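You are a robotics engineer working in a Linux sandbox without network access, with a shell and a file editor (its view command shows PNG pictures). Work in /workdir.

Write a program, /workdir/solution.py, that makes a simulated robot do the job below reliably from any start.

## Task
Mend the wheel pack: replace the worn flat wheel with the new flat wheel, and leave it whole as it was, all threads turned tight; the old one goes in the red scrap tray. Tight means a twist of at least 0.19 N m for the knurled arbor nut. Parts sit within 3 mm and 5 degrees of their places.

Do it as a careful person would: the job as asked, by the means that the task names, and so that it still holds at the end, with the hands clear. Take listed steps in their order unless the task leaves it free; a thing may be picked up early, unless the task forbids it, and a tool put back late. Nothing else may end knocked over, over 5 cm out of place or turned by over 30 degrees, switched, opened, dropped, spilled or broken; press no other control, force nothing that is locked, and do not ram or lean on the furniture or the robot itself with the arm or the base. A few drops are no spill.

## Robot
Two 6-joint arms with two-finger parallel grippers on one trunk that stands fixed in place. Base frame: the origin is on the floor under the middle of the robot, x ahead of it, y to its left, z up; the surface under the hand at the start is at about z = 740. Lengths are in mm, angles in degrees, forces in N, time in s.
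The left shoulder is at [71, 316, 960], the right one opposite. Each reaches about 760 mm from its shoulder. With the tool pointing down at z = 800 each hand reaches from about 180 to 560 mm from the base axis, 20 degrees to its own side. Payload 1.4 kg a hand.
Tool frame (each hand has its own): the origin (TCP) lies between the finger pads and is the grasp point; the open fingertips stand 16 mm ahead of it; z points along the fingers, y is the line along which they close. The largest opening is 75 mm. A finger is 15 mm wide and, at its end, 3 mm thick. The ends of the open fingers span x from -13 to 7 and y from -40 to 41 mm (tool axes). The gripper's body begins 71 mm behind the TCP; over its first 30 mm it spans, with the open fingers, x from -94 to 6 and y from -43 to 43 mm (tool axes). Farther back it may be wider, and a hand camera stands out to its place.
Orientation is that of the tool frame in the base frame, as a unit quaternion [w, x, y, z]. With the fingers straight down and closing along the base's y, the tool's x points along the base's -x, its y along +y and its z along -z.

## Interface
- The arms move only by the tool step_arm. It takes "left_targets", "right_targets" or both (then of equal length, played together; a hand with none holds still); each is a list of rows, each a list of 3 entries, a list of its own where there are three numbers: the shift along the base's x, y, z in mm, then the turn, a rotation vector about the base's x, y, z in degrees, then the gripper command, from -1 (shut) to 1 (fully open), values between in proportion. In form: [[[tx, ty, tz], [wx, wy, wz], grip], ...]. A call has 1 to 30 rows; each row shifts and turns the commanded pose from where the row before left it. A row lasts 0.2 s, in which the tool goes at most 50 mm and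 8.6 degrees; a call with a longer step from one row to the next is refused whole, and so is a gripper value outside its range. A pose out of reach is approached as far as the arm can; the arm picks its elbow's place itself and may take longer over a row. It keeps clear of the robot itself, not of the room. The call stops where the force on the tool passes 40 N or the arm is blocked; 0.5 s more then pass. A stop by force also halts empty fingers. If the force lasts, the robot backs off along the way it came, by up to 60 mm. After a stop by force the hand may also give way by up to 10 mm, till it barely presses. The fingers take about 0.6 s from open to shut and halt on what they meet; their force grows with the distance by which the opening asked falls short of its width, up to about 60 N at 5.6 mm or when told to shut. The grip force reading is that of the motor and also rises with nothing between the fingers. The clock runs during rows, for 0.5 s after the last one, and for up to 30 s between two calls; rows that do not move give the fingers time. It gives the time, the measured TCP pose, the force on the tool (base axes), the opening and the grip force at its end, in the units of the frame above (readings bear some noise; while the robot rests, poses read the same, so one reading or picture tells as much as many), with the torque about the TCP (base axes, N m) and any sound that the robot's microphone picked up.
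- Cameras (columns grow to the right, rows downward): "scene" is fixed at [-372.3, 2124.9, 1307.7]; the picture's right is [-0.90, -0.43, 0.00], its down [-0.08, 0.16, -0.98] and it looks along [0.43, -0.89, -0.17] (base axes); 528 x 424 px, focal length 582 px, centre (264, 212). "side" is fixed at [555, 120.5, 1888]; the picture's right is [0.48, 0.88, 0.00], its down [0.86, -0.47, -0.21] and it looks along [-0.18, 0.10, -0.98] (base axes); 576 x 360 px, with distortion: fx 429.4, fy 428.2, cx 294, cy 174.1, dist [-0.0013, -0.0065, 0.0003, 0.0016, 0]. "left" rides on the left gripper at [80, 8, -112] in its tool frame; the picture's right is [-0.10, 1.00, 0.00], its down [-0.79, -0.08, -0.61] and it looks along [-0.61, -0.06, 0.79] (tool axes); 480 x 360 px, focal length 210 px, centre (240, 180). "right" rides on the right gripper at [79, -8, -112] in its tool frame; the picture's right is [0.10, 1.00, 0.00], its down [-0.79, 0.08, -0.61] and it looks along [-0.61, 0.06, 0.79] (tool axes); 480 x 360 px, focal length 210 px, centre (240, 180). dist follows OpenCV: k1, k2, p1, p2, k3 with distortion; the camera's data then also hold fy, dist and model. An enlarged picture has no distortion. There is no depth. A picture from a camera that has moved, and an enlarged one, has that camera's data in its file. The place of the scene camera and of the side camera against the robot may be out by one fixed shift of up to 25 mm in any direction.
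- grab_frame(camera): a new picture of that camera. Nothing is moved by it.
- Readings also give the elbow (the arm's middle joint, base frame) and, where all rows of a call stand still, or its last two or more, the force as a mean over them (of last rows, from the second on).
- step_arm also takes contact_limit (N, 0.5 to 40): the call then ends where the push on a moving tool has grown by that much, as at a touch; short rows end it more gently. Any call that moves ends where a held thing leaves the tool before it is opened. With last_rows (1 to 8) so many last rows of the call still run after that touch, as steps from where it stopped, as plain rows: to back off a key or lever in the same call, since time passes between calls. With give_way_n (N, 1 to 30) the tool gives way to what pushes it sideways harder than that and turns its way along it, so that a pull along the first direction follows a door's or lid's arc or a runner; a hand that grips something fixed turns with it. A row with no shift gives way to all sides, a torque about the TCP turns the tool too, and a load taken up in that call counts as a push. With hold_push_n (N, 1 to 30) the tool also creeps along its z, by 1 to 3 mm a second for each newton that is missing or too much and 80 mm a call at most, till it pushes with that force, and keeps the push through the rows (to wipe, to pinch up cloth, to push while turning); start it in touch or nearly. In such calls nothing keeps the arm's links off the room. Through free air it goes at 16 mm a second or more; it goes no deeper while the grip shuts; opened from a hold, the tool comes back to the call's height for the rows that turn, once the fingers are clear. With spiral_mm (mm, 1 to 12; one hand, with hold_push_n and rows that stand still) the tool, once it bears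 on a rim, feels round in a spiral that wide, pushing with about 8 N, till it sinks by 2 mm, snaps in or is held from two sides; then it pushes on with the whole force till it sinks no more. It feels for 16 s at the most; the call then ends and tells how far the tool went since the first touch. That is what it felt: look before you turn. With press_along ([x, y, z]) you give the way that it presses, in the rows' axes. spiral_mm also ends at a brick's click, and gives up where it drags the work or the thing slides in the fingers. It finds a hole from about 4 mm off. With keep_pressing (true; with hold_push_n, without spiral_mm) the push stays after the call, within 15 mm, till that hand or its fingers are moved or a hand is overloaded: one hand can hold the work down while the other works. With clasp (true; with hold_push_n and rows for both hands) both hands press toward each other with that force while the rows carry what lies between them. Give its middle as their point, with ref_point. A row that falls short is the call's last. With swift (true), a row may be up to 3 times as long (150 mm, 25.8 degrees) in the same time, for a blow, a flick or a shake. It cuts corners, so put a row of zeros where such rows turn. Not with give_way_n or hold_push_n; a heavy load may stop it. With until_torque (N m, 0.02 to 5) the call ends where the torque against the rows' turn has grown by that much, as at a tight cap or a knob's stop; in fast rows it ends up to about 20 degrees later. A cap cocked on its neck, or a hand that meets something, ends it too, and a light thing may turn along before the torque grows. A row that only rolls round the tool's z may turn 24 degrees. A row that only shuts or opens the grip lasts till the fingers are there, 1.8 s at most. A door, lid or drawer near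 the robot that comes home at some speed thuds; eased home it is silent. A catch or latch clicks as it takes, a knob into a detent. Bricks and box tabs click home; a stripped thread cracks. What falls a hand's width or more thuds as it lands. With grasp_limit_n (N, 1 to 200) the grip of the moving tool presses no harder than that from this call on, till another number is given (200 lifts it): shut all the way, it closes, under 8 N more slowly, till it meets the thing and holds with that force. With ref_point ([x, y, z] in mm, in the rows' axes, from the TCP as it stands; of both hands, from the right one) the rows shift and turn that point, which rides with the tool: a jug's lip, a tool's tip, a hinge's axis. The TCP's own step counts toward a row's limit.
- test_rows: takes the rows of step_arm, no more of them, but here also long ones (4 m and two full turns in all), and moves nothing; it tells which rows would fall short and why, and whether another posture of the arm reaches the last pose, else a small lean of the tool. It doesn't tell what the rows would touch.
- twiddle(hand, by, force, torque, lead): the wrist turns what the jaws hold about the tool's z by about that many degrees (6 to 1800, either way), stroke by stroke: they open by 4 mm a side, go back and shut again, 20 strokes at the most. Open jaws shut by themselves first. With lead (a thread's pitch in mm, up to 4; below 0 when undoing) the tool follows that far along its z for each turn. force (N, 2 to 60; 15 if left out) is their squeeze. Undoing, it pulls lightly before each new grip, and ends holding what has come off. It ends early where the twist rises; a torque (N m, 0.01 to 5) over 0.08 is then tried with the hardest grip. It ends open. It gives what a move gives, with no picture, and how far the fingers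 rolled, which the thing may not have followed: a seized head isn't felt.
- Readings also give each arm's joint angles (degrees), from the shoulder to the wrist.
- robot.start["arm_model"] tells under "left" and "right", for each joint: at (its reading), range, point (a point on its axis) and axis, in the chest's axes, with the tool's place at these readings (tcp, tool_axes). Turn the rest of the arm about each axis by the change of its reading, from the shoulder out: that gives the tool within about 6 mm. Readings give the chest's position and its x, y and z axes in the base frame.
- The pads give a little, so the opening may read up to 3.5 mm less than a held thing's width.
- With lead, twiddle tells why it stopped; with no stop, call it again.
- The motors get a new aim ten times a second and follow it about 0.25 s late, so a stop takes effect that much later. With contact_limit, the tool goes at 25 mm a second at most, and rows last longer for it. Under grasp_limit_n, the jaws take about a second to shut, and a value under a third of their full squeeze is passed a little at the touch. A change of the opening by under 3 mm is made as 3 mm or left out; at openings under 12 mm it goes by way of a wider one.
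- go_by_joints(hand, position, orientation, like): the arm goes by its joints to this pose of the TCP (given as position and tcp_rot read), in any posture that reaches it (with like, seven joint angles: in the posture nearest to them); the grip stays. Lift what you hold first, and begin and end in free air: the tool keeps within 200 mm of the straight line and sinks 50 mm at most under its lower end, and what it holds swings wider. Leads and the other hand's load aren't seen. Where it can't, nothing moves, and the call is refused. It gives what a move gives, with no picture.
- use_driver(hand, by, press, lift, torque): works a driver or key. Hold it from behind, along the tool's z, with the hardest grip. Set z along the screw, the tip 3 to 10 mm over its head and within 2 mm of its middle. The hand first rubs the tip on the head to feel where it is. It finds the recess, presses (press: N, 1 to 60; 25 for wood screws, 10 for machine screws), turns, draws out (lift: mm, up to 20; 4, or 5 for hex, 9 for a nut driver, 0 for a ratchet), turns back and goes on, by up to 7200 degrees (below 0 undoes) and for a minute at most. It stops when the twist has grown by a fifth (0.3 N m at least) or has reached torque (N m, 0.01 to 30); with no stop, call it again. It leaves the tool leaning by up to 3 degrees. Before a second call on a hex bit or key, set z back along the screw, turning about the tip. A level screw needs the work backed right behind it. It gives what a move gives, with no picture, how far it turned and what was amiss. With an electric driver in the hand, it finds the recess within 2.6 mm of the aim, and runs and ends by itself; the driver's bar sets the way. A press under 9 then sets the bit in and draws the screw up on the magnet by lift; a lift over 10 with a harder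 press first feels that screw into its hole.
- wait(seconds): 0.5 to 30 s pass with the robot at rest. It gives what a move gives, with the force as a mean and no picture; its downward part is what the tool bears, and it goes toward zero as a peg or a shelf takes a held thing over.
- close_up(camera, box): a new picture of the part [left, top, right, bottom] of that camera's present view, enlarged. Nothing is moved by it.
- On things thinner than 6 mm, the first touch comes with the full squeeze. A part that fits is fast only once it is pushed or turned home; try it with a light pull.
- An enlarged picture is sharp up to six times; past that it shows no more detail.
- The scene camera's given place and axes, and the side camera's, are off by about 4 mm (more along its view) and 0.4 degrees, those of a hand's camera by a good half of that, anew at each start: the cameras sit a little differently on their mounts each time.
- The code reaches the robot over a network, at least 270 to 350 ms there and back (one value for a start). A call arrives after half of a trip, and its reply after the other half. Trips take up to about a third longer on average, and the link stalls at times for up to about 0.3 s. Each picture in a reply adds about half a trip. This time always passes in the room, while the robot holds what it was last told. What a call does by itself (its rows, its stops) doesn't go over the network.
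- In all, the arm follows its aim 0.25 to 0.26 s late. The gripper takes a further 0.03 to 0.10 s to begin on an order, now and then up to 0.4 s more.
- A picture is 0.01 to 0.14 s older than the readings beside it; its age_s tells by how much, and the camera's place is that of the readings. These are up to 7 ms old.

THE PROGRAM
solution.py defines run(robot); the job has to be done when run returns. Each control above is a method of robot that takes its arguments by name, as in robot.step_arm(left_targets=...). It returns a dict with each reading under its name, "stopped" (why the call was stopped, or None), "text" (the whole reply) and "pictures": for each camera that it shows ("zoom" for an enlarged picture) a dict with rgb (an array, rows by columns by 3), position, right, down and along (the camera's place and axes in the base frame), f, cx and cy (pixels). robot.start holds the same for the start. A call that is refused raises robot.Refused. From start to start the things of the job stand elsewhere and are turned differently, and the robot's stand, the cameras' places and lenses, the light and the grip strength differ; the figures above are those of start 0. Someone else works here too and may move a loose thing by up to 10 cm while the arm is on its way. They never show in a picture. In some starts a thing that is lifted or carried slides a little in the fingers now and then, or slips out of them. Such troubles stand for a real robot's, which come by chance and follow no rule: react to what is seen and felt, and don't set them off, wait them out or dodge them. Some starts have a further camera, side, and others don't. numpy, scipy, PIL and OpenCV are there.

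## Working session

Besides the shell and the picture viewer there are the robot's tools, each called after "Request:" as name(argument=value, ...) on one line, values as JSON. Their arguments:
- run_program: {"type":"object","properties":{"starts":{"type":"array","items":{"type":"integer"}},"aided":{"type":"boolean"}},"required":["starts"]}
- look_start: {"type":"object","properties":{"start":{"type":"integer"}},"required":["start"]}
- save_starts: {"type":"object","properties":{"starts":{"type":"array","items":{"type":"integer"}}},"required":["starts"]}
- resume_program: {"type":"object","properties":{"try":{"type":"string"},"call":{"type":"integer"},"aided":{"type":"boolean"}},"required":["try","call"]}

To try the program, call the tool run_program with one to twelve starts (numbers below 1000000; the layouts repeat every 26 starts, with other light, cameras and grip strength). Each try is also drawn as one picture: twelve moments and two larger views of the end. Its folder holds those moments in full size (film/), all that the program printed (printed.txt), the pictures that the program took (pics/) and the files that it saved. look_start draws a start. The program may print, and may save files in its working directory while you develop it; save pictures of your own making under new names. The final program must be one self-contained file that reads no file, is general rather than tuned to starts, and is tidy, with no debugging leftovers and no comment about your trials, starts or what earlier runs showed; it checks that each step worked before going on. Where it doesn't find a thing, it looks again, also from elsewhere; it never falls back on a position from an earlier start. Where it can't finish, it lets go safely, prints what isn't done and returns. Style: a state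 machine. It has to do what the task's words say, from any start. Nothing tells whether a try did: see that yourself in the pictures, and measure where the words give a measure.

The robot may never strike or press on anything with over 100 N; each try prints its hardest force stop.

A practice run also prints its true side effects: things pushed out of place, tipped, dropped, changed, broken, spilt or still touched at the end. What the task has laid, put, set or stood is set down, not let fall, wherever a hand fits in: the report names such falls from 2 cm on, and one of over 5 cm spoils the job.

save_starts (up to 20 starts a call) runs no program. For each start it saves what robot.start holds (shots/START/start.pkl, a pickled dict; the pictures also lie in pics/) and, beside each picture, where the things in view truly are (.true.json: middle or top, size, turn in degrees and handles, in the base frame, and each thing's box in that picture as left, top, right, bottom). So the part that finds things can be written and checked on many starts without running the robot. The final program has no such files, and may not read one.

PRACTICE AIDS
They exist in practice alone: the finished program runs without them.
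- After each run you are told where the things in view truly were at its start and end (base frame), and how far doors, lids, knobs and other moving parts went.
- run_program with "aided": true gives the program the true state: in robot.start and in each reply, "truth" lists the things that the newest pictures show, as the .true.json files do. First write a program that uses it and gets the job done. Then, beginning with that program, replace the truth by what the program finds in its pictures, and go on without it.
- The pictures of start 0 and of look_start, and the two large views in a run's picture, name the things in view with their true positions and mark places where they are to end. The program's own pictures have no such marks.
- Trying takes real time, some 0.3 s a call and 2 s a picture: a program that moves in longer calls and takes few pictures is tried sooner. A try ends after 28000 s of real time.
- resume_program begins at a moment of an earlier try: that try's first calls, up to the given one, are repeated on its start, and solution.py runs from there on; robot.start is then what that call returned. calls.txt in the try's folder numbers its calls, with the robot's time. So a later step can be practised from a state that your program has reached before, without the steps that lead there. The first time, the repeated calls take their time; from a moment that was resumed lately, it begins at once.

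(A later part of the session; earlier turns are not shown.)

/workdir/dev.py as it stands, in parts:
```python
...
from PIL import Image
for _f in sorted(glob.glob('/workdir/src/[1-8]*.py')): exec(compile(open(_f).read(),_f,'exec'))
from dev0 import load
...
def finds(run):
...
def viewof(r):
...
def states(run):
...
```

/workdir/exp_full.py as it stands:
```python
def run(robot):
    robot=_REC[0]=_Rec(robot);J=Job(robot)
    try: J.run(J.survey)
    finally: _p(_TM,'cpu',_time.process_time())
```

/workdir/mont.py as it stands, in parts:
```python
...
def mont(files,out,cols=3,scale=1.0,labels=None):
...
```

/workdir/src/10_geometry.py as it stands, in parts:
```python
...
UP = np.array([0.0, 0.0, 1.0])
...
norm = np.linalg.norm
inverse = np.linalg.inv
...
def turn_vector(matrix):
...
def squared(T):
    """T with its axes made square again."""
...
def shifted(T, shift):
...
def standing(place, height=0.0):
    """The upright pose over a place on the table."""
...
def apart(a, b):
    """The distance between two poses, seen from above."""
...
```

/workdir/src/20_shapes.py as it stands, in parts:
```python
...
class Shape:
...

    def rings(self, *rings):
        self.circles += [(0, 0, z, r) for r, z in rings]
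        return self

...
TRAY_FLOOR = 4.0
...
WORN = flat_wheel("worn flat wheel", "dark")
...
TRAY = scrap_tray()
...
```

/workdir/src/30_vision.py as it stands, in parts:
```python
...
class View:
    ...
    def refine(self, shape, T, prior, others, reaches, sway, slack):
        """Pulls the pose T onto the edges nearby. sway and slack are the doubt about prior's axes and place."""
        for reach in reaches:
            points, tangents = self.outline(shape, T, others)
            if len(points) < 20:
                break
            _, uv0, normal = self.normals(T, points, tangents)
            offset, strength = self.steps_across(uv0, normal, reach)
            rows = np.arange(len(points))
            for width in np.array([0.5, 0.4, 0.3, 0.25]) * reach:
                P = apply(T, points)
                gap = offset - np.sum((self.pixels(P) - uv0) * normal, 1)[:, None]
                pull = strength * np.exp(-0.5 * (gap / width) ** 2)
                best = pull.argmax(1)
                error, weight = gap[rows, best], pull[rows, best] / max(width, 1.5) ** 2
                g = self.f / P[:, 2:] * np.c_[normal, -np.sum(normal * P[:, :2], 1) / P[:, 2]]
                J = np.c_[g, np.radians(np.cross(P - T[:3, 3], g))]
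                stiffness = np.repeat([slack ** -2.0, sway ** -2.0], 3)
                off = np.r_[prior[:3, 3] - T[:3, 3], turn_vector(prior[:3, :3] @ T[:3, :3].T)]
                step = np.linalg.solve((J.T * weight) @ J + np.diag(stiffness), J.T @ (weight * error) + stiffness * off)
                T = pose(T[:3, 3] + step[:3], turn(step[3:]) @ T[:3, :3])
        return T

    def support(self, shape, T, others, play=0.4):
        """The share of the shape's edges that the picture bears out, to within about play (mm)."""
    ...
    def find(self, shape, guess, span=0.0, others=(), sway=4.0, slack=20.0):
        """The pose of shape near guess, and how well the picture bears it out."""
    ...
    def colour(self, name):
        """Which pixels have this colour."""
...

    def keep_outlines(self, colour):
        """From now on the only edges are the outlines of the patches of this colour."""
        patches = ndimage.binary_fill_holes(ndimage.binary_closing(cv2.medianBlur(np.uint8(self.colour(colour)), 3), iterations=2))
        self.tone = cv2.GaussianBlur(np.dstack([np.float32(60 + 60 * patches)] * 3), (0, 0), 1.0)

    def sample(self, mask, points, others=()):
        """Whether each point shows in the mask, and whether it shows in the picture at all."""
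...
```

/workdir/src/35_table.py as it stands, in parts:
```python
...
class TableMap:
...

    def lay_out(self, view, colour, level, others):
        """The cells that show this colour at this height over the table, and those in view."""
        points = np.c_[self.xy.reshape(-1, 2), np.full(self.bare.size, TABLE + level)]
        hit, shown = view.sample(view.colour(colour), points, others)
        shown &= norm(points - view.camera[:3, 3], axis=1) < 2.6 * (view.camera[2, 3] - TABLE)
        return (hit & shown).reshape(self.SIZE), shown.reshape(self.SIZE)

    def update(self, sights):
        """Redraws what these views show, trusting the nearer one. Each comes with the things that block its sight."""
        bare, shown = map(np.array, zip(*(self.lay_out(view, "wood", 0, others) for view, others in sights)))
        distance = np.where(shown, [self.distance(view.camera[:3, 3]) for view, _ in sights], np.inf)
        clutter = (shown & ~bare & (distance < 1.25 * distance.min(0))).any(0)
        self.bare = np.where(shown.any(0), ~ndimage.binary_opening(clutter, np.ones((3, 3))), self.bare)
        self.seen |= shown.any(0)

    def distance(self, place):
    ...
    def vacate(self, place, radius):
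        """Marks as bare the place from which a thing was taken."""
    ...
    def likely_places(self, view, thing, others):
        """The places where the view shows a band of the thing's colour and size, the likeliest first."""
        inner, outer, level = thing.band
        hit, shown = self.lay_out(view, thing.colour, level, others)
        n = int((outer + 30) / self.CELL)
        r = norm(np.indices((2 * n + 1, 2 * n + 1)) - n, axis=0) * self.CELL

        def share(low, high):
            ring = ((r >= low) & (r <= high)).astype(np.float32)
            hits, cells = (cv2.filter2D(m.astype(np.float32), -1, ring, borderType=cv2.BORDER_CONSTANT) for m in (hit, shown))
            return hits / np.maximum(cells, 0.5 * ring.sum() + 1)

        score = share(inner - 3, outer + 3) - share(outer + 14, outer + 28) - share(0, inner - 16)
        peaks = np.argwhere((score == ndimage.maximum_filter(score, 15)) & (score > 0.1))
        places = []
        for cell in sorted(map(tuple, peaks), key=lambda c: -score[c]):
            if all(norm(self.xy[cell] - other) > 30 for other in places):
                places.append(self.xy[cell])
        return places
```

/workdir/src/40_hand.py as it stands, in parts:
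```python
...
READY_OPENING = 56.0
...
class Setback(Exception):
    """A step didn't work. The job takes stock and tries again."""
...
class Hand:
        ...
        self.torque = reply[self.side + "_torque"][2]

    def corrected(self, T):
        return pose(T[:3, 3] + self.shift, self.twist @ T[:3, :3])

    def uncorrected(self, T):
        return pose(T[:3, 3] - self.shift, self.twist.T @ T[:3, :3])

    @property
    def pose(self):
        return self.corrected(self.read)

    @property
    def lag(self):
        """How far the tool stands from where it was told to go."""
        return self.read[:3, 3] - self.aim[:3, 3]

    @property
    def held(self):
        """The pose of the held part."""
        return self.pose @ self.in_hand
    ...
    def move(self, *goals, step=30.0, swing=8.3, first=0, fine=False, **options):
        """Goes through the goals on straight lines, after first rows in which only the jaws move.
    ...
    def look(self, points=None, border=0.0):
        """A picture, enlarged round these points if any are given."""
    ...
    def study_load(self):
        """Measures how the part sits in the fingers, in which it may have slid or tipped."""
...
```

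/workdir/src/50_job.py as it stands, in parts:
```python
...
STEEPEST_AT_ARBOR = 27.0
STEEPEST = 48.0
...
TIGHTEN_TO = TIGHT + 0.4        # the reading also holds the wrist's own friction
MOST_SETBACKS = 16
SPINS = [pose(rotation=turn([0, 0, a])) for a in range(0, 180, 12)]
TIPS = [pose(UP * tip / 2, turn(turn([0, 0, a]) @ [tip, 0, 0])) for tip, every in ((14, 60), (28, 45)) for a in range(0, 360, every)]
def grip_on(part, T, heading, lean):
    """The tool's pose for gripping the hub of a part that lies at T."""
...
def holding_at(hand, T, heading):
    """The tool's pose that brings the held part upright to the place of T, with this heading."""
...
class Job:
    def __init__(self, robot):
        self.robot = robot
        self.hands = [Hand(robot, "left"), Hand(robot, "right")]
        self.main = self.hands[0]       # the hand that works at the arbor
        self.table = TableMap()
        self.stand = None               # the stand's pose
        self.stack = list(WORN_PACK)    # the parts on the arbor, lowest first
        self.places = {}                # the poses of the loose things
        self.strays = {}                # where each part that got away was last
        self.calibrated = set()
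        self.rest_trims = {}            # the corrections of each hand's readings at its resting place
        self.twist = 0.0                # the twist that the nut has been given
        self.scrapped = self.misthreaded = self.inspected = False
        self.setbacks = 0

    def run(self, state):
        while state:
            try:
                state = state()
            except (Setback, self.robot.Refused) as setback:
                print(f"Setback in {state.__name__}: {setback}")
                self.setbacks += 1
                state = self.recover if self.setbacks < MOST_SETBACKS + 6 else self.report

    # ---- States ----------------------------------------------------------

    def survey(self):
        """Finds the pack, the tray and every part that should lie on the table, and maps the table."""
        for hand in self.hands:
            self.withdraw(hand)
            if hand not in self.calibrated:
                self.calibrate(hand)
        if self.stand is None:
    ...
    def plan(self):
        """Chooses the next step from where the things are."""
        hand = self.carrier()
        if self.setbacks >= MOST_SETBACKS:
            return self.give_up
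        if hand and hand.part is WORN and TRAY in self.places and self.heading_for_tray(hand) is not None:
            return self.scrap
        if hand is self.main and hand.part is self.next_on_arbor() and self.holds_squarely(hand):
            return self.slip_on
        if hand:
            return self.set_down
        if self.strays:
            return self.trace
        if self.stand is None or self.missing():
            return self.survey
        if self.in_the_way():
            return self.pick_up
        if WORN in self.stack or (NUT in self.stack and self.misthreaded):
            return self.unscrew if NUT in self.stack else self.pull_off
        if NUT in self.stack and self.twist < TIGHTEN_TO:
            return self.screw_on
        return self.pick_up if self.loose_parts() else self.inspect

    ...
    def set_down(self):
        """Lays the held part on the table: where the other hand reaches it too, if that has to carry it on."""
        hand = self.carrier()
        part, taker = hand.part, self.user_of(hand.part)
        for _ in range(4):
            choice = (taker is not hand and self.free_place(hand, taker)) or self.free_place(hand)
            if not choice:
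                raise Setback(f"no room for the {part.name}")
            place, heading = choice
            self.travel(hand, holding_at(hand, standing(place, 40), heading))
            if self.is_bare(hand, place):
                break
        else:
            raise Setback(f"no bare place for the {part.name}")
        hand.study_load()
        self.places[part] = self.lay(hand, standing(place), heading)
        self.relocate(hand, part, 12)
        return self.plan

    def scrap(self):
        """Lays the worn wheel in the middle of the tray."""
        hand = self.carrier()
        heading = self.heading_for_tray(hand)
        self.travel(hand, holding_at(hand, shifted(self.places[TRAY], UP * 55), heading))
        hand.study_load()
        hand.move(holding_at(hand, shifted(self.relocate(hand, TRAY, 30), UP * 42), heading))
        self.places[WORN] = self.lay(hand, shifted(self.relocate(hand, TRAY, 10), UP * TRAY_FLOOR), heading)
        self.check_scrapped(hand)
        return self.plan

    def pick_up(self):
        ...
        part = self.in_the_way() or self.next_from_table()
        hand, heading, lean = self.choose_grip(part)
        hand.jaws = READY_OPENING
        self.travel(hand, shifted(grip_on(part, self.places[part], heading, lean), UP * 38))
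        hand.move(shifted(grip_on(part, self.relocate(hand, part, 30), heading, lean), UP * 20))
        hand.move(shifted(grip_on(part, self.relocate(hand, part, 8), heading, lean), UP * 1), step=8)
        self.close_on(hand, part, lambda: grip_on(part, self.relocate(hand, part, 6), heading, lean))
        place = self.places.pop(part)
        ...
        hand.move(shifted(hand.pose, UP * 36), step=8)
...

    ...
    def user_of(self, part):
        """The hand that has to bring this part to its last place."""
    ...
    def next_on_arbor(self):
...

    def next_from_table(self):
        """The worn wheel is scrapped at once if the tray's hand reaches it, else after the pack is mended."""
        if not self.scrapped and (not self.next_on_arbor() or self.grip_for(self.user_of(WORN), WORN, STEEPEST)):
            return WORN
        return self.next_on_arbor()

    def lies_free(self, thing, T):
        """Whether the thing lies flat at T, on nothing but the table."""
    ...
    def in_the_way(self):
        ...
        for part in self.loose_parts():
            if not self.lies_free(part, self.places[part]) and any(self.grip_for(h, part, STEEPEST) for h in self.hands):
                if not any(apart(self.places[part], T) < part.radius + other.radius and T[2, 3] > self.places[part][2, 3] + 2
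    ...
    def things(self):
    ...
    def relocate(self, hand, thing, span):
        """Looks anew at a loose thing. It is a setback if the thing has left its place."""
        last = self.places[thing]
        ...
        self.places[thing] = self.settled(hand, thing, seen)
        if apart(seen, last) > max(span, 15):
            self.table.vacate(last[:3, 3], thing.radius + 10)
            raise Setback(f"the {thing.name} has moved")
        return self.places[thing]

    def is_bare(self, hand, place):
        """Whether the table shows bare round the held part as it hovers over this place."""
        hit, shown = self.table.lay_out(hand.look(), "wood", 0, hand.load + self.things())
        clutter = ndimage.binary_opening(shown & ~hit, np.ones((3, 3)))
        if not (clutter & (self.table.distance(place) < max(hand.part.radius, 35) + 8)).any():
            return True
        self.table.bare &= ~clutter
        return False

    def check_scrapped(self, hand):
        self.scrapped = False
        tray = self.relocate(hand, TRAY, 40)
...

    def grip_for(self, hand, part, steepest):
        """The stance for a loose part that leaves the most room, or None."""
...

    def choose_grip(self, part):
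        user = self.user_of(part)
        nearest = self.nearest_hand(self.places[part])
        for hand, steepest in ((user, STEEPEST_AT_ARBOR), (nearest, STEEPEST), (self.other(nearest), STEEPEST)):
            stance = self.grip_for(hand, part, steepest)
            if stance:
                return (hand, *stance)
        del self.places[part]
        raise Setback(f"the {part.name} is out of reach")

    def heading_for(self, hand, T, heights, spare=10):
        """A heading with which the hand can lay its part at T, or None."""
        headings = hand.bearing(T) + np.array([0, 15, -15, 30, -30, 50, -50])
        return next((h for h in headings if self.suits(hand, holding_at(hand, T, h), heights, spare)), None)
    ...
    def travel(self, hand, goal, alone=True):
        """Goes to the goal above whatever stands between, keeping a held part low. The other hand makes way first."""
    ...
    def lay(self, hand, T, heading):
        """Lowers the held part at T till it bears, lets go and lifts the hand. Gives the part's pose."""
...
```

View /workdir/v/a.png

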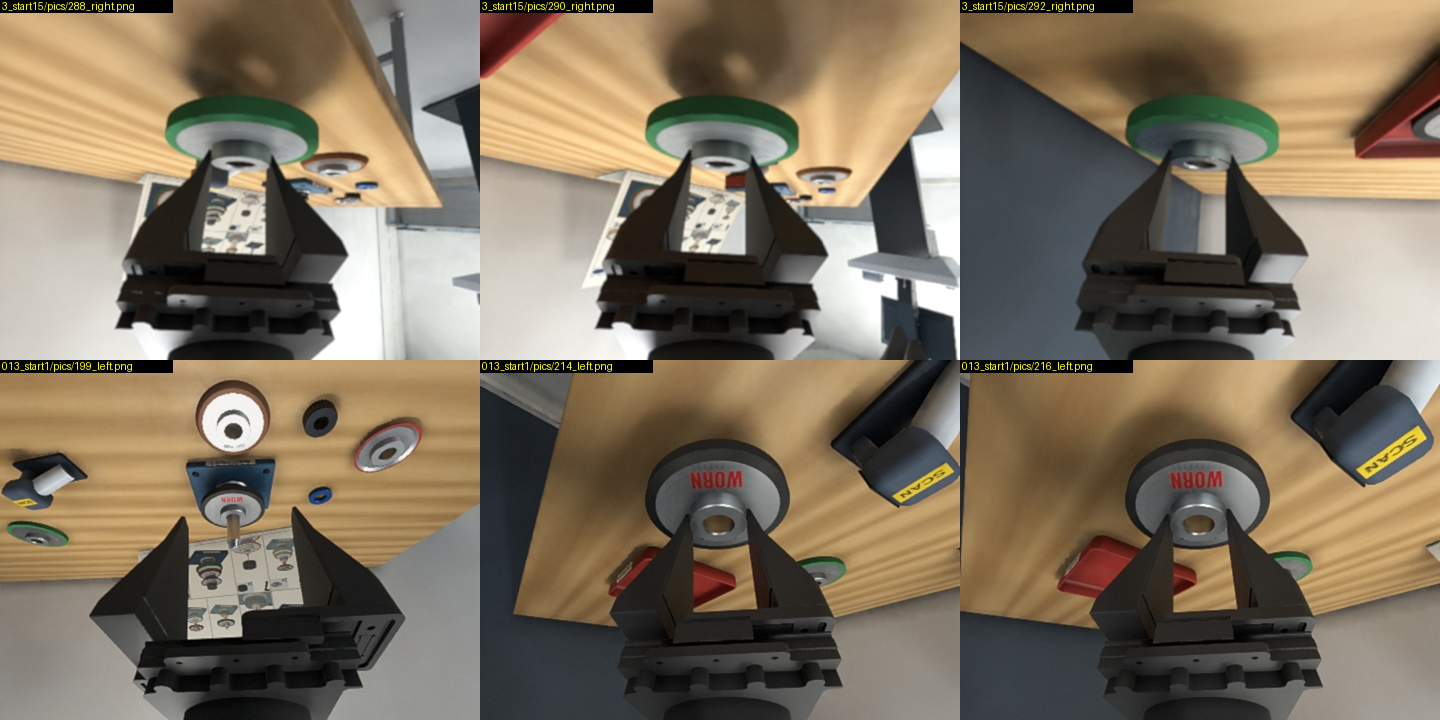

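```bash
cd /workdir && cat > mv.py <<'E'
from dev import *
for run in sys.argv[1:]:
    F=finds(run);last={};S=[(n,name) for n,name,_ in states(run)]
    for r in F:
        for t in r['truth'] or []:
            if 'centre' not in t: continue
            c=np.array(t['centre']);k=t['name']
            if k in last and norm(c-last[k][0])>4 and c[2]<772 and last[k][0][2]<772 and abs(c[2]-last[k][0][2])<2:
                print(run,k,last[k][0],'@',last[k][1],'->',c,'@',r['n'],'tool',r['tool'][:3,3].round(),[s for s in S if s[0]<r['n']][-1])
            last[k]=(c,r['n'])
E
python3 mv.py 013_start1 013_start3 013_start7 013_start15 010_start8 010_start18 010_start1 010_start3;  ./lg.sh 013_start3 229 268 | cut -c1-230
```

```text
013_start7 new flat wheel [383. -73. 750.] @ 215 -> [ 467. -119.  750.] @ 218 tool [388. -71. 804.] (215, 'pick_up')

@229 find worn flat span 20 s=0.74 at [524.44 -277.63 745.88] d [-2.25 -1.46 1.88] rot [-0.65 -1.35 -0.05]
@229 find worn flat span 8 s=0.74 at [524.44 -277.63 745.88] d [0. -0. -0.] rot [-0. -0. -0.03] colour dark 11 11
== pick_up (call 229 cpu 28) [] []
#230 t421 r n16 [-219.1 -41.6 218.3] [0.4 -4.5 8.2] -> [301.3 -319.7 1020.6] F [2.9 0.5 2.1] T [-0.02 0.03 -0.04] w 56.3 0.1 lag [1.3 0.3 -0.6] [-0.19 -0.04 -0.35]
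#231 t426 l n20 [289.7 -189.5 -220.9] [7.2 1.8 -22.5] -> [587.0 112.7 813.2] F [9.0 -1.9 -0.4] T [0.04 0.07 -0.01] w 55.7 0.1 lag [-0.4 1.4 0.8] [-0.14 -0.08 0.09]
@232 find new flat span 30 s=0.76 at [582.54 79.14 748.21] d [-7.41 -30.42 8.21] rot [-2.78 -0.17 -0.05]
@232 find new flat span 8 s=0.76 at [582.54 79.14 748.21] d [0. -0. -0.] rot [-0.01 0. -0.02] colour green 11 11
!! pick_up Setback(the new flat has moved)
== recover (call 232 cpu 28) [] []
#233 t428 l n1 [-0.5 1.6 1.6] [0. 0. 0.2] -> [586.6 113.4 813.2] F [-0.8 0.0 -1.7] T [-0.01 -0.05 0.03] w 55.7 0.1 lag [-0.3 0.5 -0.8] [0.01 0.13 0.04]
== pick_up (call 233 cpu 28) [] []
#234 t430 l n5 [-6.6 -28.3 5.] [-3.1 -2.7 -18.4] -> [580.2 85.7 818.4] F [-5.5 1.7 0.2] T [0.04 -0.03 -0.02] w 55.7 0.1 lag [-0.1 1.1 -0.6] [0.02 -0.05 0.4]
@235 find new flat span 30 s=0.77 at [579.29 81.77 740.75] d [-3.09 -0.16 0.75] rot [-0.16 0.37 -0.06]
@235 find new flat span 8 s=0.77 at [579.29 81.77 740.75] d [0. 0. -0.] rot [0. 0. -0.01] colour green 12 12
#236 t432 l n1 [-2.6 0. -17.2] [-0.2 0.3 -0.1] -> [578.0 85.2 803.6] F [-0.6 0.2 2.5] T [0.04 0.02 0.01] w 55.7 0.1 lag [0.3 0.6 1.8] [0.12 0.08 0.19]
@237 find new flat span 8 s=0.78 at [579.65 82.04 739.71] d [-0.05 0.08 -0.29] rot [-0.03 0.04 2.17] colour green 11 11
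#238 t434 l n3 [-0.1 0.1 -19.3] [0. 0.1 0.] -> [578.0 85.8 782.9] F [8.4 -2.6 -1.7] T [0.01 0.05 0.05] w 55.7 0.0 lag [0.4 1.1 0.4] [0.2 -0.06 0.32]
@239 find new flat span 6 s=0.69 at [580.65 82.12 739.36] d [0.96 0.06 -0.64] rot [0.11 -0.04 1.99] colour green 10 10
#240 t436 l n1 [0.6 -1.1 -2.] [0.1 -0.1 0.1] -> [578.2 85.1 781.1] F [-5.2 1.0 2.1] T [0.0 0.02 0.05] w 55.7 0.0 lag [-0. 1.5 0.6] [0.12 0.03 0.12]
@241 find new flat span 6 s=0.69 at [580.21 81.27 739.83] d [-0.42 -0.8 -0.17] rot [-0.01 -0.02 -0.88] colour green 10 10
#242 t439 l n2 0 0 {g: 50.0} -> [578.1 84.3 781.0] F [-4.4 1.6 0.7] T [-0.02 0.12 -0.05] w 39.0 53.4 lag [-0.1 0.7 0.5] [-0. 0.09 0.19]
#243 t440 l n5 [-0.1 0.7 36.5] [0. 0.1 0.2] -> [576.9 84.9 811.7] F [-1.3 0.5 -4.3] T [-0.07 -0.06 -0.04] w 39.0 53.0 lag [-1.2 0.6 -5.3] [0.22 0.68 -0.]
@244 find new flat span 5 s=0.76 at [578.57 82.64 771.05] d [-0.42 0.39 -0.63] rot [-0.02 0.09 2.33] TRUE new flat [577.0 96.0 780.0] 120.0 1 [768.0 791.0]
== slip_on (call 244 cpu 29) [] [new flat]
#245 t445 l n12 [-23.5 145. 101.3] [-3.7 2. 44.1] -> [551.1 229.0 913.9] F [4.7 -1.2 -1.9] T [-0.01 0.0 -0.02] w 39.0 52.7 lag [-3.5 -0.3 -4.4] [0.44 1.13 -0.4]
@246 find new flat span 5 s=0.62 at [553.96 228.94 872.49] d [0.76 -0.2 -0.49] rot [-0.04 -0.07 -3.54] TRUE new flat [551.0 233.0 883.0] 164.0 2 [870.0 896.0]
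@247 find pack span 20 s=0.73 at [557.66 214.99 740.34] d [0.22 -13.9 0.34] rot [1.77 -0.93 0.32]
#248 t448 l n5 [0.5 -18.8 -8.8] [1.7 -0.9 0.5] -> [552.5 211.3 908.3] F [-1.4 0.0 -1.3] T [-0.06 0.03 -0.05] w 39.0 52.6 lag [-2.6 0.8 -1.2] [-0.22 0.8 -0.21]
@249 find new flat span 5 s=0.58 at [558.11 229.62 866.09] d [0.15 -0.04 -0.12] rot [0.07 0.01 4.37] TRUE new flat [553.0 217.0 878.0] 165.0 1 [866.0 889.0]
@250 find pack span 6 s=0.75 at [556.47 226. 739.72] d [-0.97 -2.89 -0.28] rot [-0.51 -0.05 -0.1]
#251 t451 l n1 [-2.2 -2.4 -3.3] [-0.5 0. -0.2] -> [549.5 209.5 902.2] F [6.4 -1.0 -1.8] T [-0.03 0.01 0.0] w 39.0 53.2 lag [-3.4 1.4 -4.] [0.31 1.16 -0.02]
@252 find new flat span 5 s=0.56 at [556. 229.38 860.22] d [0.04 0.01 -0.06] rot [-0.01 0.09 -1.88] TRUE new flat [550.0 215.0 871.0] 165.0 1 [859.0 883.0]
@253 find pack span 6 s=0.74 at [557.83 228.67 740.55] d [0.39 -0.22 0.55] rot [-0.03 -0.09 0.02]
#254 t453 l n1 [1. -0.5 3.2] [0. -0.2 0.1] -> [550.1 209.0 905.6] F [-2.3 0.4 -4.9] T [0.01 -0.06 -0.01] w 39.0 53.2 lag [-3.8 1.4 -3.8] [0.17 1.01 -0.15]
@255 find new flat span 5 s=0.48 at [557.58 229.37 862.83] d [0.67 -0.13 -0.34] rot [-0.2 -0.36 -4.65]
@256 find new flat span 14 s=0.35 at [559.02 229.02 861.85] d [2.1 -0.47 -1.33] rot [-0.24 -0.39 -1.04]
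@256 find new flat span 14 s=0.31 at [557.32 229.76 863.96] d [-3.35 0.81 0.74] rot [-2.11 1.94 -0.94]
@256 find new flat span 14 s=0.32 at [555.04 229.9 864.32] d [1.78 -0.11 0.26] rot [-0.1 -3.42 0.01]
@256 find new flat span 14 s=0.24 at [560.37 227.49 865.5] d [-3.95 -0.93 1.33] rot [-2.09 2.39 -4.14]
@256 find new flat span 14 s=0.31 at [559.77 222.55 872.14] d [9.86 -7.94 6.32] rot [-2.52 -3.71 -2.17]
!! slip_on Setback("the new flat cant be made out in the fingers")
== recover (call 256 cpu 31) [] [new flat]
#257 t457 l n2 [-3.7 2. 10.6] [0.2 1. -0.1] -> [548.0 211.3 917.5] F [-2.8 0.3 -3.5] T [0.02 -0.07 0.06] w 39.0 52.9 lag [-2.2 1.7 -2.5] [0.01 0.59 -0.05]
== slip_on (call 257 cpu 31) [] [new flat]
#258 t458 l n3 [0.1 -0.5 0.] [-0.2 -1. 0.1] -> [547.2 210.3 915.9] F [4.5 -1.4 -2.2] T [-0.01 -0.05 0.01] w 39.0 52.9 lag [-3.1 1.2 -4.1] [0.17 1.01 -0.15]
@259 find new flat span 5 s=0.48 at [554.41 230.43 873.19] d [0.7 -0.16 -0.36] rot [-0.24 -0.35 -4.57]
@260 find new flat span 14 s=0.71 at [553.17 230.68 873.92] d [-0.53 0.09 0.36] rot [0.13 -0.1 4.39]
@260 find new flat span 14 s=0.27 at [554.75 229.91 873.77] d [-2.71 -0.14 0.19] rot [3. 1.43 0.61]
@260 find new flat span 14 s=0.32 at [551.88 231.01 874.68] d [1.83 -0.1 0.24] rot [-0.04 -3.44 0.06]
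@260 find new flat span 14 s=0.27 at [555.73 230.18 876.46] d [-5.38 0.66 1.93] rot [-1.54 4.26 -0.87]
@260 find new flat span 14 s=0.30 at [552.14 220.97 884.03] d [5.43 -10.62 7.83] rot [1.76 -4.27 -2.43] TRUE new flat [548.0 216.0 885.0] 165.0 1 [873.0 896.0]
@261 find pack span 20 s=0.76 at [557.2 229.8 740.2] d [-0.24 0.91 0.2] rot [-0.05 0.02 0.]
#262 t462 l n3 [3.6 -0.6 -10.8] [-0.1 0.1 0.] -> [550.1 208.8 906.8] F [-1.9 0.4 -0.6] T [-0.01 0.03 -0.02] w 39.0 53.1 lag [-3.8 0.3 -2.4] [0.26 0.77 -0.15]
@263 find new flat span 5 s=0.46 at [557.9 227.61 863.85] d [1.41 -0.26 -0.83] rot [-0.19 -0.38 1.56]
@264 find new flat span 14 s=0.51 at [557.6 227.55 864.1] d [1.11 -0.32 -0.57] rot [-0.69 -0.68 -0.29]
@264 find new flat span 14 s=0.35 at [555.96 227.99 866.] d [-4.22 0.66 1.42] rot [-1.78 2.79 2.86]
@264 find new flat span 14 s=0.32 at [555.65 227.86 865.23] d [2.72 -0.52 -0.43] rot [2.14 -4.77 -0.44]
@264 find new flat span 14 s=0.24 at [564.73 224.39 864.57] d [0.95 -2.42 -0.82] rot [-4.5 0.25 -3.82]
@264 find new flat span 14 s=0.30 at [541.99 225.34 883.25] d [-7.72 -3.5 15.75] rot [-1.69 -2.97 -1.13]
!! slip_on Setback("the new flat cant be made out in the fingers")
== recover (call 264 cpu 33) [] [new flat]
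#265 t466 l n2 [-3.8 0.4 10.7] [0.3 0.7 -0.1] -> [547.0 209.6 916.1] F [5.2 -1.1 -2.8] T [-0.04 0.01 0.06] w 39.0 53.1 lag [-3.1 0.7 -3.8] [0.13 0.78 -0.02]
== slip_on (call 265 cpu 33) [] [new flat]
#266 t467 l n3 [0.6 1.1 -0.1] [-0.3 -0.7 0.1] -> [546.6 210.4 915.1] F [5.4 -0.6 -1.6] T [-0.04 0.03 0.02] w 39.0 52.5 lag [-4.1 0.4 -4.7] [0.4 1.12 -0.12]
@267 find new flat span 5 s=0.45 at [554.17 229.59 871.79] d [1.5 -0.32 -0.89] rot [-0.3 -0.31 -0.73]
@268 find new flat span 14 s=0.39 at [554.72 229.5 871.4] d [2.06 -0.41 -1.27] rot [0.02 -0.39 12.01]
@268 find new flat span 14 s=0.35 at [552.7 229.94 873.63] d [-3.65 0.55 1.08] rot [0. 2.31 0.38]
@268 find new flat span 14 s=0.32 at [551.67 230.02 873.3] d [2.56 -0.41 -0.39] rot [2.35 -4.65 -0.15]
@268 find new flat span 14 s=0.24 at [561.26 226.5 872.46] d [1.29 -2.37 -0.87] rot [-4.08 -0.35 -4.07]
@268 find new flat span 14 s=0.30 at [538.82 227.82 890.99] d [-7.08 -3.06 15.45] rot [-0.51 -3.02 -1.17]
!! slip_on Setback("the new flat cant be made out in the fingers")
== recover (call 268 cpu 34) [] [new flat]
```

```bash
cd /workdir && cat sf.py; python3 sf.py 3 1 013_start3:244,246,252,255,259,267
```

```text
# sf.py cols scale run:n[:name] ... : draws the last fit of these calls
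from dev import *
ims=[];C={}
for a in sys.argv[3:]:
    run,ns,*nm=a.split(':')
    if run not in C: C[run]=finds(run)
    for n in ns.split(','):
        r=[r for r in C[run] if r['n']==int(n) and (not nm or nm[0] in r['name'])][-1];v=viewof(r)
        im=draw(v,[(r['shape'],r['T'])]+[o for o in r['k']['others'] if not o[0].by_outline],float(sys.argv[2]))
        cv2.putText(im,f"{run[4:]}:{n} {r['s']:.2f}",(25,14),0,.5,(255,255,0),1);ims.append(im)
mont(ims,'v/a.png',int(sys.argv[1]))
```

View /workdir/v/a.png

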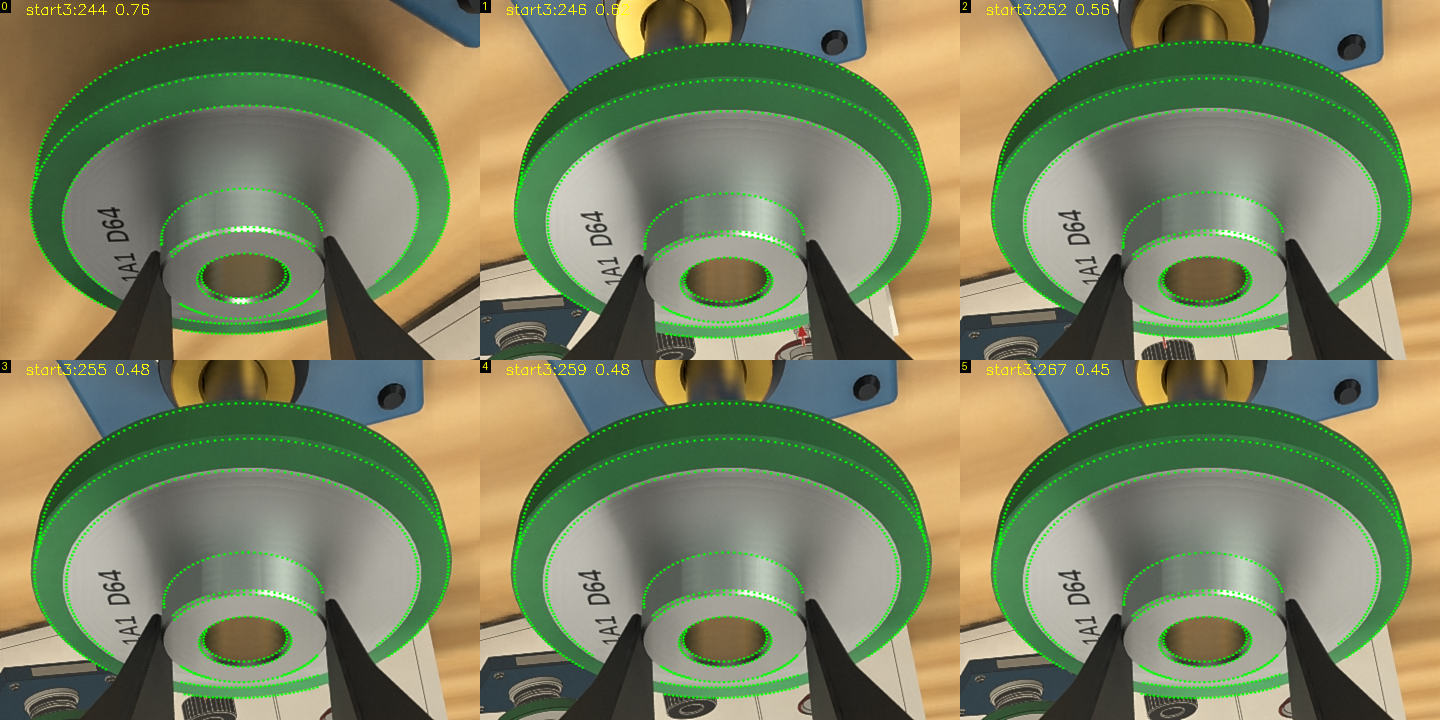

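```bash
cd /workdir && cat > t.py <<'E'
from dev import *
F=finds('013_start3')
r=[r for r in F if r['n']==267][0];v=viewof(r);sh=r['shape']
prior=squared(inverse(v.camera)@r['guess'])
print(v.support(sh,prior,()))
T=prior
for reach in (12,8,5,3,3,3):
    T=v.refine(sh,T,prior,(),(reach,),5,20)
    W=v.camera@T
    print(reach,W[:3,3]-r['guess'][:3,3],turn_vector(W[:3,:3]@r['guess'][:3,:3].T),v.support(sh,T,()))
E
python3 t.py
```

```text
0.7194780147776236
12 [-0.73  0.18  0.52] [-0.13  0.02  0.27] 0.8347053982529109
8 [-0.68  0.16  0.48] [-0.09  0.01  2.02] 0.8346995428180042
5 [ 1.13 -0.22 -0.77] [0.07 0.12 5.93] 0.4335798689821311
3 [ 1.67 -0.37 -1.  ] [-0.27 -0.29  0.56] 0.433839314478512
3 [ 1.89 -0.41 -1.24] [-0.07  0.    4.7 ] 0.37271808195646705
3 [ 1.74 -0.37 -1.07] [-0.32 -0.41 -0.41] 0.4407545426503417
```

```bash
cd /workdir && python3 - <<'E'
import re
p='src/30_vision.py';s=open(p).read()
old=s[s.index("                stiffness = np.repeat("):s.index("                T = pose(T[:3, 3] + step[:3]")]
new='''                off = np.r_[prior[:3, 3] - T[:3, 3], turn_vector(prior[:3, :3] @ T[:3, :3].T)]
                step = np.linalg.solve((J.T * weight) @ J + stiffness, J.T @ (weight * error) + stiffness @ off)
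'''
s=s.replace(old,new)
s=s.replace('''axes and place."""
        for reach in reaches:''','''axes and place."""
        stiffness = np.diag(np.repeat([slack ** -2.0, sway ** -2.0], 3))
        if shape.is_round:
            stiffness[3:, 3:] += 100 * np.outer(prior[:3, 2], prior[:3, 2])
        for reach in reaches:''')
open(p,'w').write(s)
p='src/20_shapes.py';s=open(p).read()
s=s.replace('''    def rings(self, *rings):''','''    @property
    def is_round(self):
        return not self.lines and not self.boxes

    def rings(self, *rings):''')
open(p,'w').write(s)
E
cat > t.py <<'E'
from dev import *
import collections
R=collections.defaultdict(list)
for run in ['013_start3','013_start7','013_start15','013_start1']:
    seen=set()
    for r in finds(run):
        if not r['shape'].is_round or r['k']['span']==14: continue
        v=viewof(r);T,s=v.find(r['shape'],r['guess'],**r['k'])
        R[r['name']].append((r['s'],s,norm(T[:3,3]-r['T'][:3,3])))
for k,a in R.items():
    a=np.array(a);print(k,len(a),'old',np.percentile(a[:,0],[0,10,50]),'new',np.percentile(a[:,1],[0,10,50]),'shift',np.percentile(a[:,2],[50,90,100]), np.sort(a[:,1])[:4])
E
python3 t.py
```

```text
new flat wheel 53 old [0.09 0.47 0.74] new [0.09 0.74 0.79] shift [ 0.4   2.42 25.82] [0.09 0.1  0.72 0.73]
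knurled arbor nut 41 old [0.8  0.8  0.83] new [0.8  0.8  0.83] shift [0.02 0.18 0.79] [0.8 0.8 0.8 0.8]
dish wheel 40 old [0.56 0.65 0.78] new [0.76 0.76 0.83] shift [0.22 1.82 2.47] [0.76 0.76 0.76 0.76]
thick spacer 40 old [0.71 0.83 0.88] new [0.71 0.83 0.88] shift [0.   0.02 0.12] [0.71 0.74 0.75 0.8 ]
bevel wheel 40 old [0.68 0.75 0.78] new [0.68 0.75 0.78] shift [0.   0.05 0.1 ] [0.68 0.7  0.74 0.75]
worn flat wheel 60 old [0.55 0.69 0.79] new [0.68 0.73 0.8 ] shift [0.01 0.5  1.36] [0.68 0.68 0.69 0.69]
```

```bash
cd /workdir && cat > t.py <<'E'
from dev import *
fs=['013_start15/pics/288_right','013_start15/pics/292_right','013_start1/pics/214_left','013_start1/pics/199_left']+[f[5:-4] for f in sorted(glob.glob('runs/013_start3/pics/*left.png'))[7:9]]+[f[5:-4] for f in sorted(glob.glob('runs/013_start7/pics/*left.png'))[8:11]]
ims=[]
for f in fs:
    rgb=np.array(Image.open('runs/'+f+'.png').convert('RGB'))
    tone=np.log(cv2.GaussianBlur(rgb.astype(np.float32) + 25, (0, 0), 0.8))
    sharp=norm(tone-cv2.GaussianBlur(tone,(0,0),2.5),axis=2)
    im=rgb.copy();im[sharp>0.05]=(0,0,255);im[sharp>0.08]=(0,255,255);im[sharp>0.12]=(255,0,0)
    ims.append(im)
mont(ims,'v/a.png',3)
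E
python3 t.py
```

```text
(no output)
```

View /workdir/v/a.png

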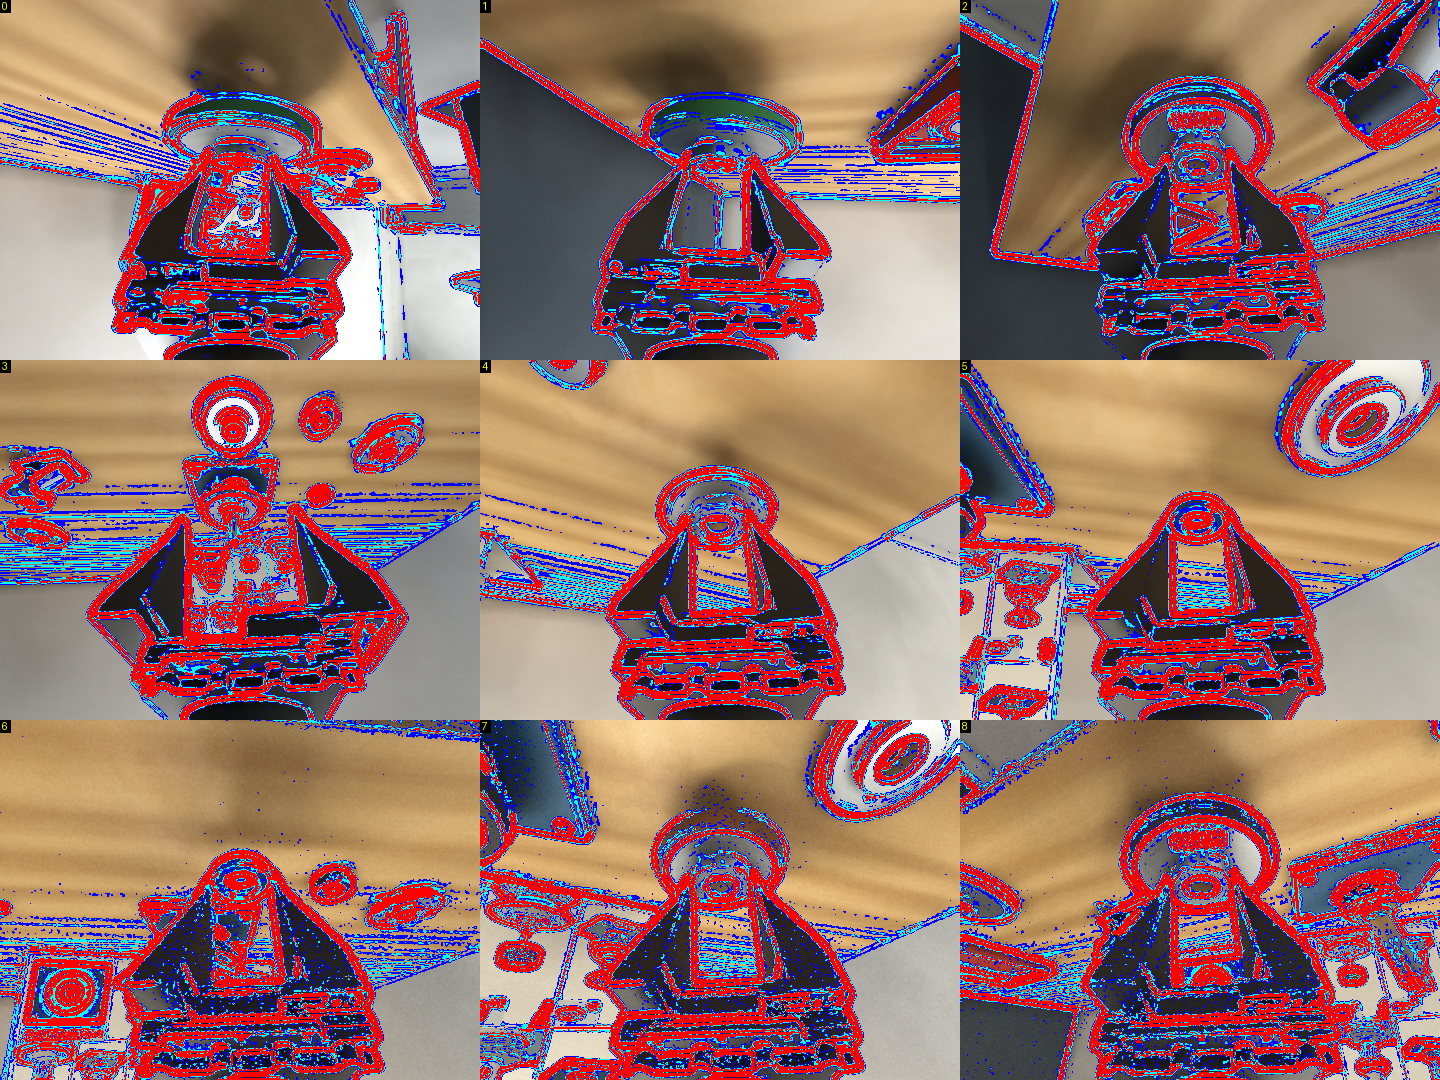

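```bash
cd /workdir && cat > ed.py <<'E'
def rep(f,old,new):
    p='/workdir/src/'+f;s=open(p).read();assert s.count(old)==1,(s.count(old),old);open(p,'w').write(s.replace(old,new))
def between(f,a,b,new):
    p='/workdir/src/'+f;s=open(p).read();assert s.count(a)==1,(s.count(a),a);i=s.index(a);j=s.index(b,i+1) if b else len(s);open(p,'w').write(s[:i]+new+s[j:])
J='50_job.py';H='40_hand.py';M='35_table.py';V='30_vision.py';S='20_shapes.py';G='10_geometry.py'
E
python3 - <<'E'
from ed import *
rep(V,'''    def keep_outlines(self, colour):''','''    def sharp_edges(self):
        """Which pixels lie on the edges of things. Shadows and the table's grain are softer."""
        tone = np.log(self.tone)
        return norm(tone - cv2.GaussianBlur(tone, (0, 0), 2.5), axis=2) > 0.13

    def keep_outlines(self, colour):''')
rep(M,'''    def lay_out(self, view, colour, level, others):
        """The cells that show this colour at this height over the table, and those in view."""''','''    def lay_out(self, view, mask, level, others):
        """The cells that show in the picture's mask at this height over the table, and those in view."""''')
rep(M,"view.sample(view.colour(colour), points, others)","view.sample(mask, points, others)")
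rep(M,'self.lay_out(view, "wood", 0, others)','self.lay_out(view, view.colour("wood"), 0, others)')
rep(M,'self.lay_out(view, thing.colour, level, others)','self.lay_out(view, view.colour(thing.colour), level, others)')
between(J,'    def is_bare(','    def check_scrapped','''    def is_bare(self, hand, place):
        """Whether the table shows bare round the held part as it hovers over this place."""
        view = hand.look()
        edges, shown = self.table.lay_out(view, view.sharp_edges(), 0, hand.load)
        edges &= ndimage.binary_erosion(shown, iterations=2) & (self.table.distance(place) < max(hand.part.radius, 35) + 6)
        if edges.sum() < 4:
            return True
        self.table.bare &= ~ndimage.binary_dilation(edges, iterations=3)
        return False

''')
rep(J,'''            self.travel(hand, holding_at(hand, standing(place, 40), heading))
            if self.is_bare(hand, place):
                break
        else:
            raise Setback(f"no bare place for the {part.name}")
        hand.study_load()
''','''            self.travel(hand, holding_at(hand, standing(place, 40), heading))
            hand.study_load()
            if self.is_bare(hand, place):
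                break
        else:
            raise Setback(f"no bare place for the {part.name}")
''')
between(J,'    def grip_for(','    def heading_for(','''    def choose_grip(self, part):
        """The hand, heading and lean for a loose part: its user's if possible, and with room to spare. Else None."""
        user = self.user_of(part)
        other = self.other(user)
        for hand, steepest, berth in ((user, STEEPEST_AT_ARBOR, 24), (user, STEEPEST_AT_ARBOR, 12), (user, STEEPEST, 12),
                                      (other, STEEPEST, 24), (other, STEEPEST, 12), (user, STEEPEST, 0), (other, STEEPEST, 0)):
            heights = self.table.heights(self.things(), berth, without=part)
            stance = self.stance(hand, part, self.places[part], steepest, heights, berth / 2)
            if stance:
                return (hand, *stance)
        return None

''')
rep(J,'''        hand, heading, lean = self.choose_grip(part)
        hand.jaws = READY_OPENING
        self.travel(hand, shifted(grip_on(part, self.places[part], heading, lean), UP * 38))
        hand.move(shifted(grip_on(part, self.relocate(hand, part, 30), heading, lean), UP * 20))
        hand.move(shifted(grip_on(part, self.relocate(hand, part, 8), heading, lean), UP * 1), step=8)
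''','''        choice = self.choose_grip(part)
        if not choice:
            del self.places[part]
            raise Setback(f"the {part.name} is out of reach")
        hand, heading, lean = choice
        hand.jaws = READY_OPENING
        expected = self.places[part]
        self.travel(hand, shifted(grip_on(part, expected, heading, lean), UP * 38))
        for span, height in ((30, 20), (8, 1)):
            if apart(self.relocate(hand, part, span), expected) > 25:
                return self.plan
            hand.move(shifted(grip_on(part, self.places[part], heading, lean), UP * height), step=10)
''')
rep(J,'''        self.travel(hand, holding_at(hand, shifted(self.places[TRAY], UP * 55), heading))
        hand.study_load()
        hand.move(holding_at(hand, shifted(self.relocate(hand, TRAY, 30), UP * 42), heading))
        self.places[WORN] = self.lay(hand, shifted(self.relocate(hand, TRAY, 10), UP * TRAY_FLOOR), heading)
''','''        expected = self.places[TRAY]
        self.travel(hand, holding_at(hand, shifted(expected, UP * 55), heading))
        hand.study_load()
        for span, height in ((30, 42), (10, 32)):
            if apart(self.relocate(hand, TRAY, span), expected) > 25:
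                return self.plan
            hand.move(holding_at(hand, shifted(self.places[TRAY], UP * height), heading))
        self.places[WORN] = self.lay(hand, shifted(self.places[TRAY], UP * TRAY_FLOOR), heading)
''')
rep(J,'''        """Looks anew at a loose thing. It is a setback if the thing has left its place."""''','''        """Looks anew at a loose thing, which someone may have moved, and gives its pose."""''')
rep(J,'''        if apart(seen, last) > max(span, 15):
            self.table.vacate(last[:3, 3], thing.radius + 10)
            raise Setback(f"the {thing.name} has moved")
''','''        if apart(seen, last) > 25:
            self.table.vacate(last[:3, 3], thing.radius + 10)
''')
between(J,'    def next_from_table(','    def lies_free','''    def next_from_table(self):
        """The worn wheel is scrapped at once if the tray's hand reaches it, else after the pack is mended."""
        if not self.scrapped and self.user_of(WORN) in (self.choose_grip(WORN) or ()):
            return WORN
        return self.next_on_arbor() or WORN

''')
rep(J,"any(self.grip_for(h, part, STEEPEST) for h in self.hands)","self.choose_grip(part)")
between(J,'    def run(self, state):','    # ---- States','''    def run(self, state):
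        while state:
            self.steps += 1
            try:
                following = state()
            except (Setback, self.robot.Refused) as setback:
                print(f"Setback in {state.__name__}: {setback}.")
                self.setbacks += 1
                following = self.recover if self.setbacks < 2 * MOST_SETBACKS else self.report
            else:
                if state not in (self.plan, self.recover, self.survey):
                    self.setbacks = 0
            state = following

''')
rep(J,"MOST_SETBACKS = 16\n","MOST_SETBACKS = 8              # in a row\nMOST_STEPS = 250\n")
rep(J,"        self.setbacks = 0\n\n    def run","        self.steps = self.setbacks = 0\n\n    def run")
rep(J,'''        if self.setbacks >= MOST_SETBACKS:
            return self.give_up
''','''        if self.setbacks >= MOST_SETBACKS or self.steps > MOST_STEPS:
            return self.give_up
        if hand and self.setbacks >= 2:
            return self.set_down
''')
E
./build.sh exp_full.py
```

```text
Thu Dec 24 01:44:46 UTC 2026
```

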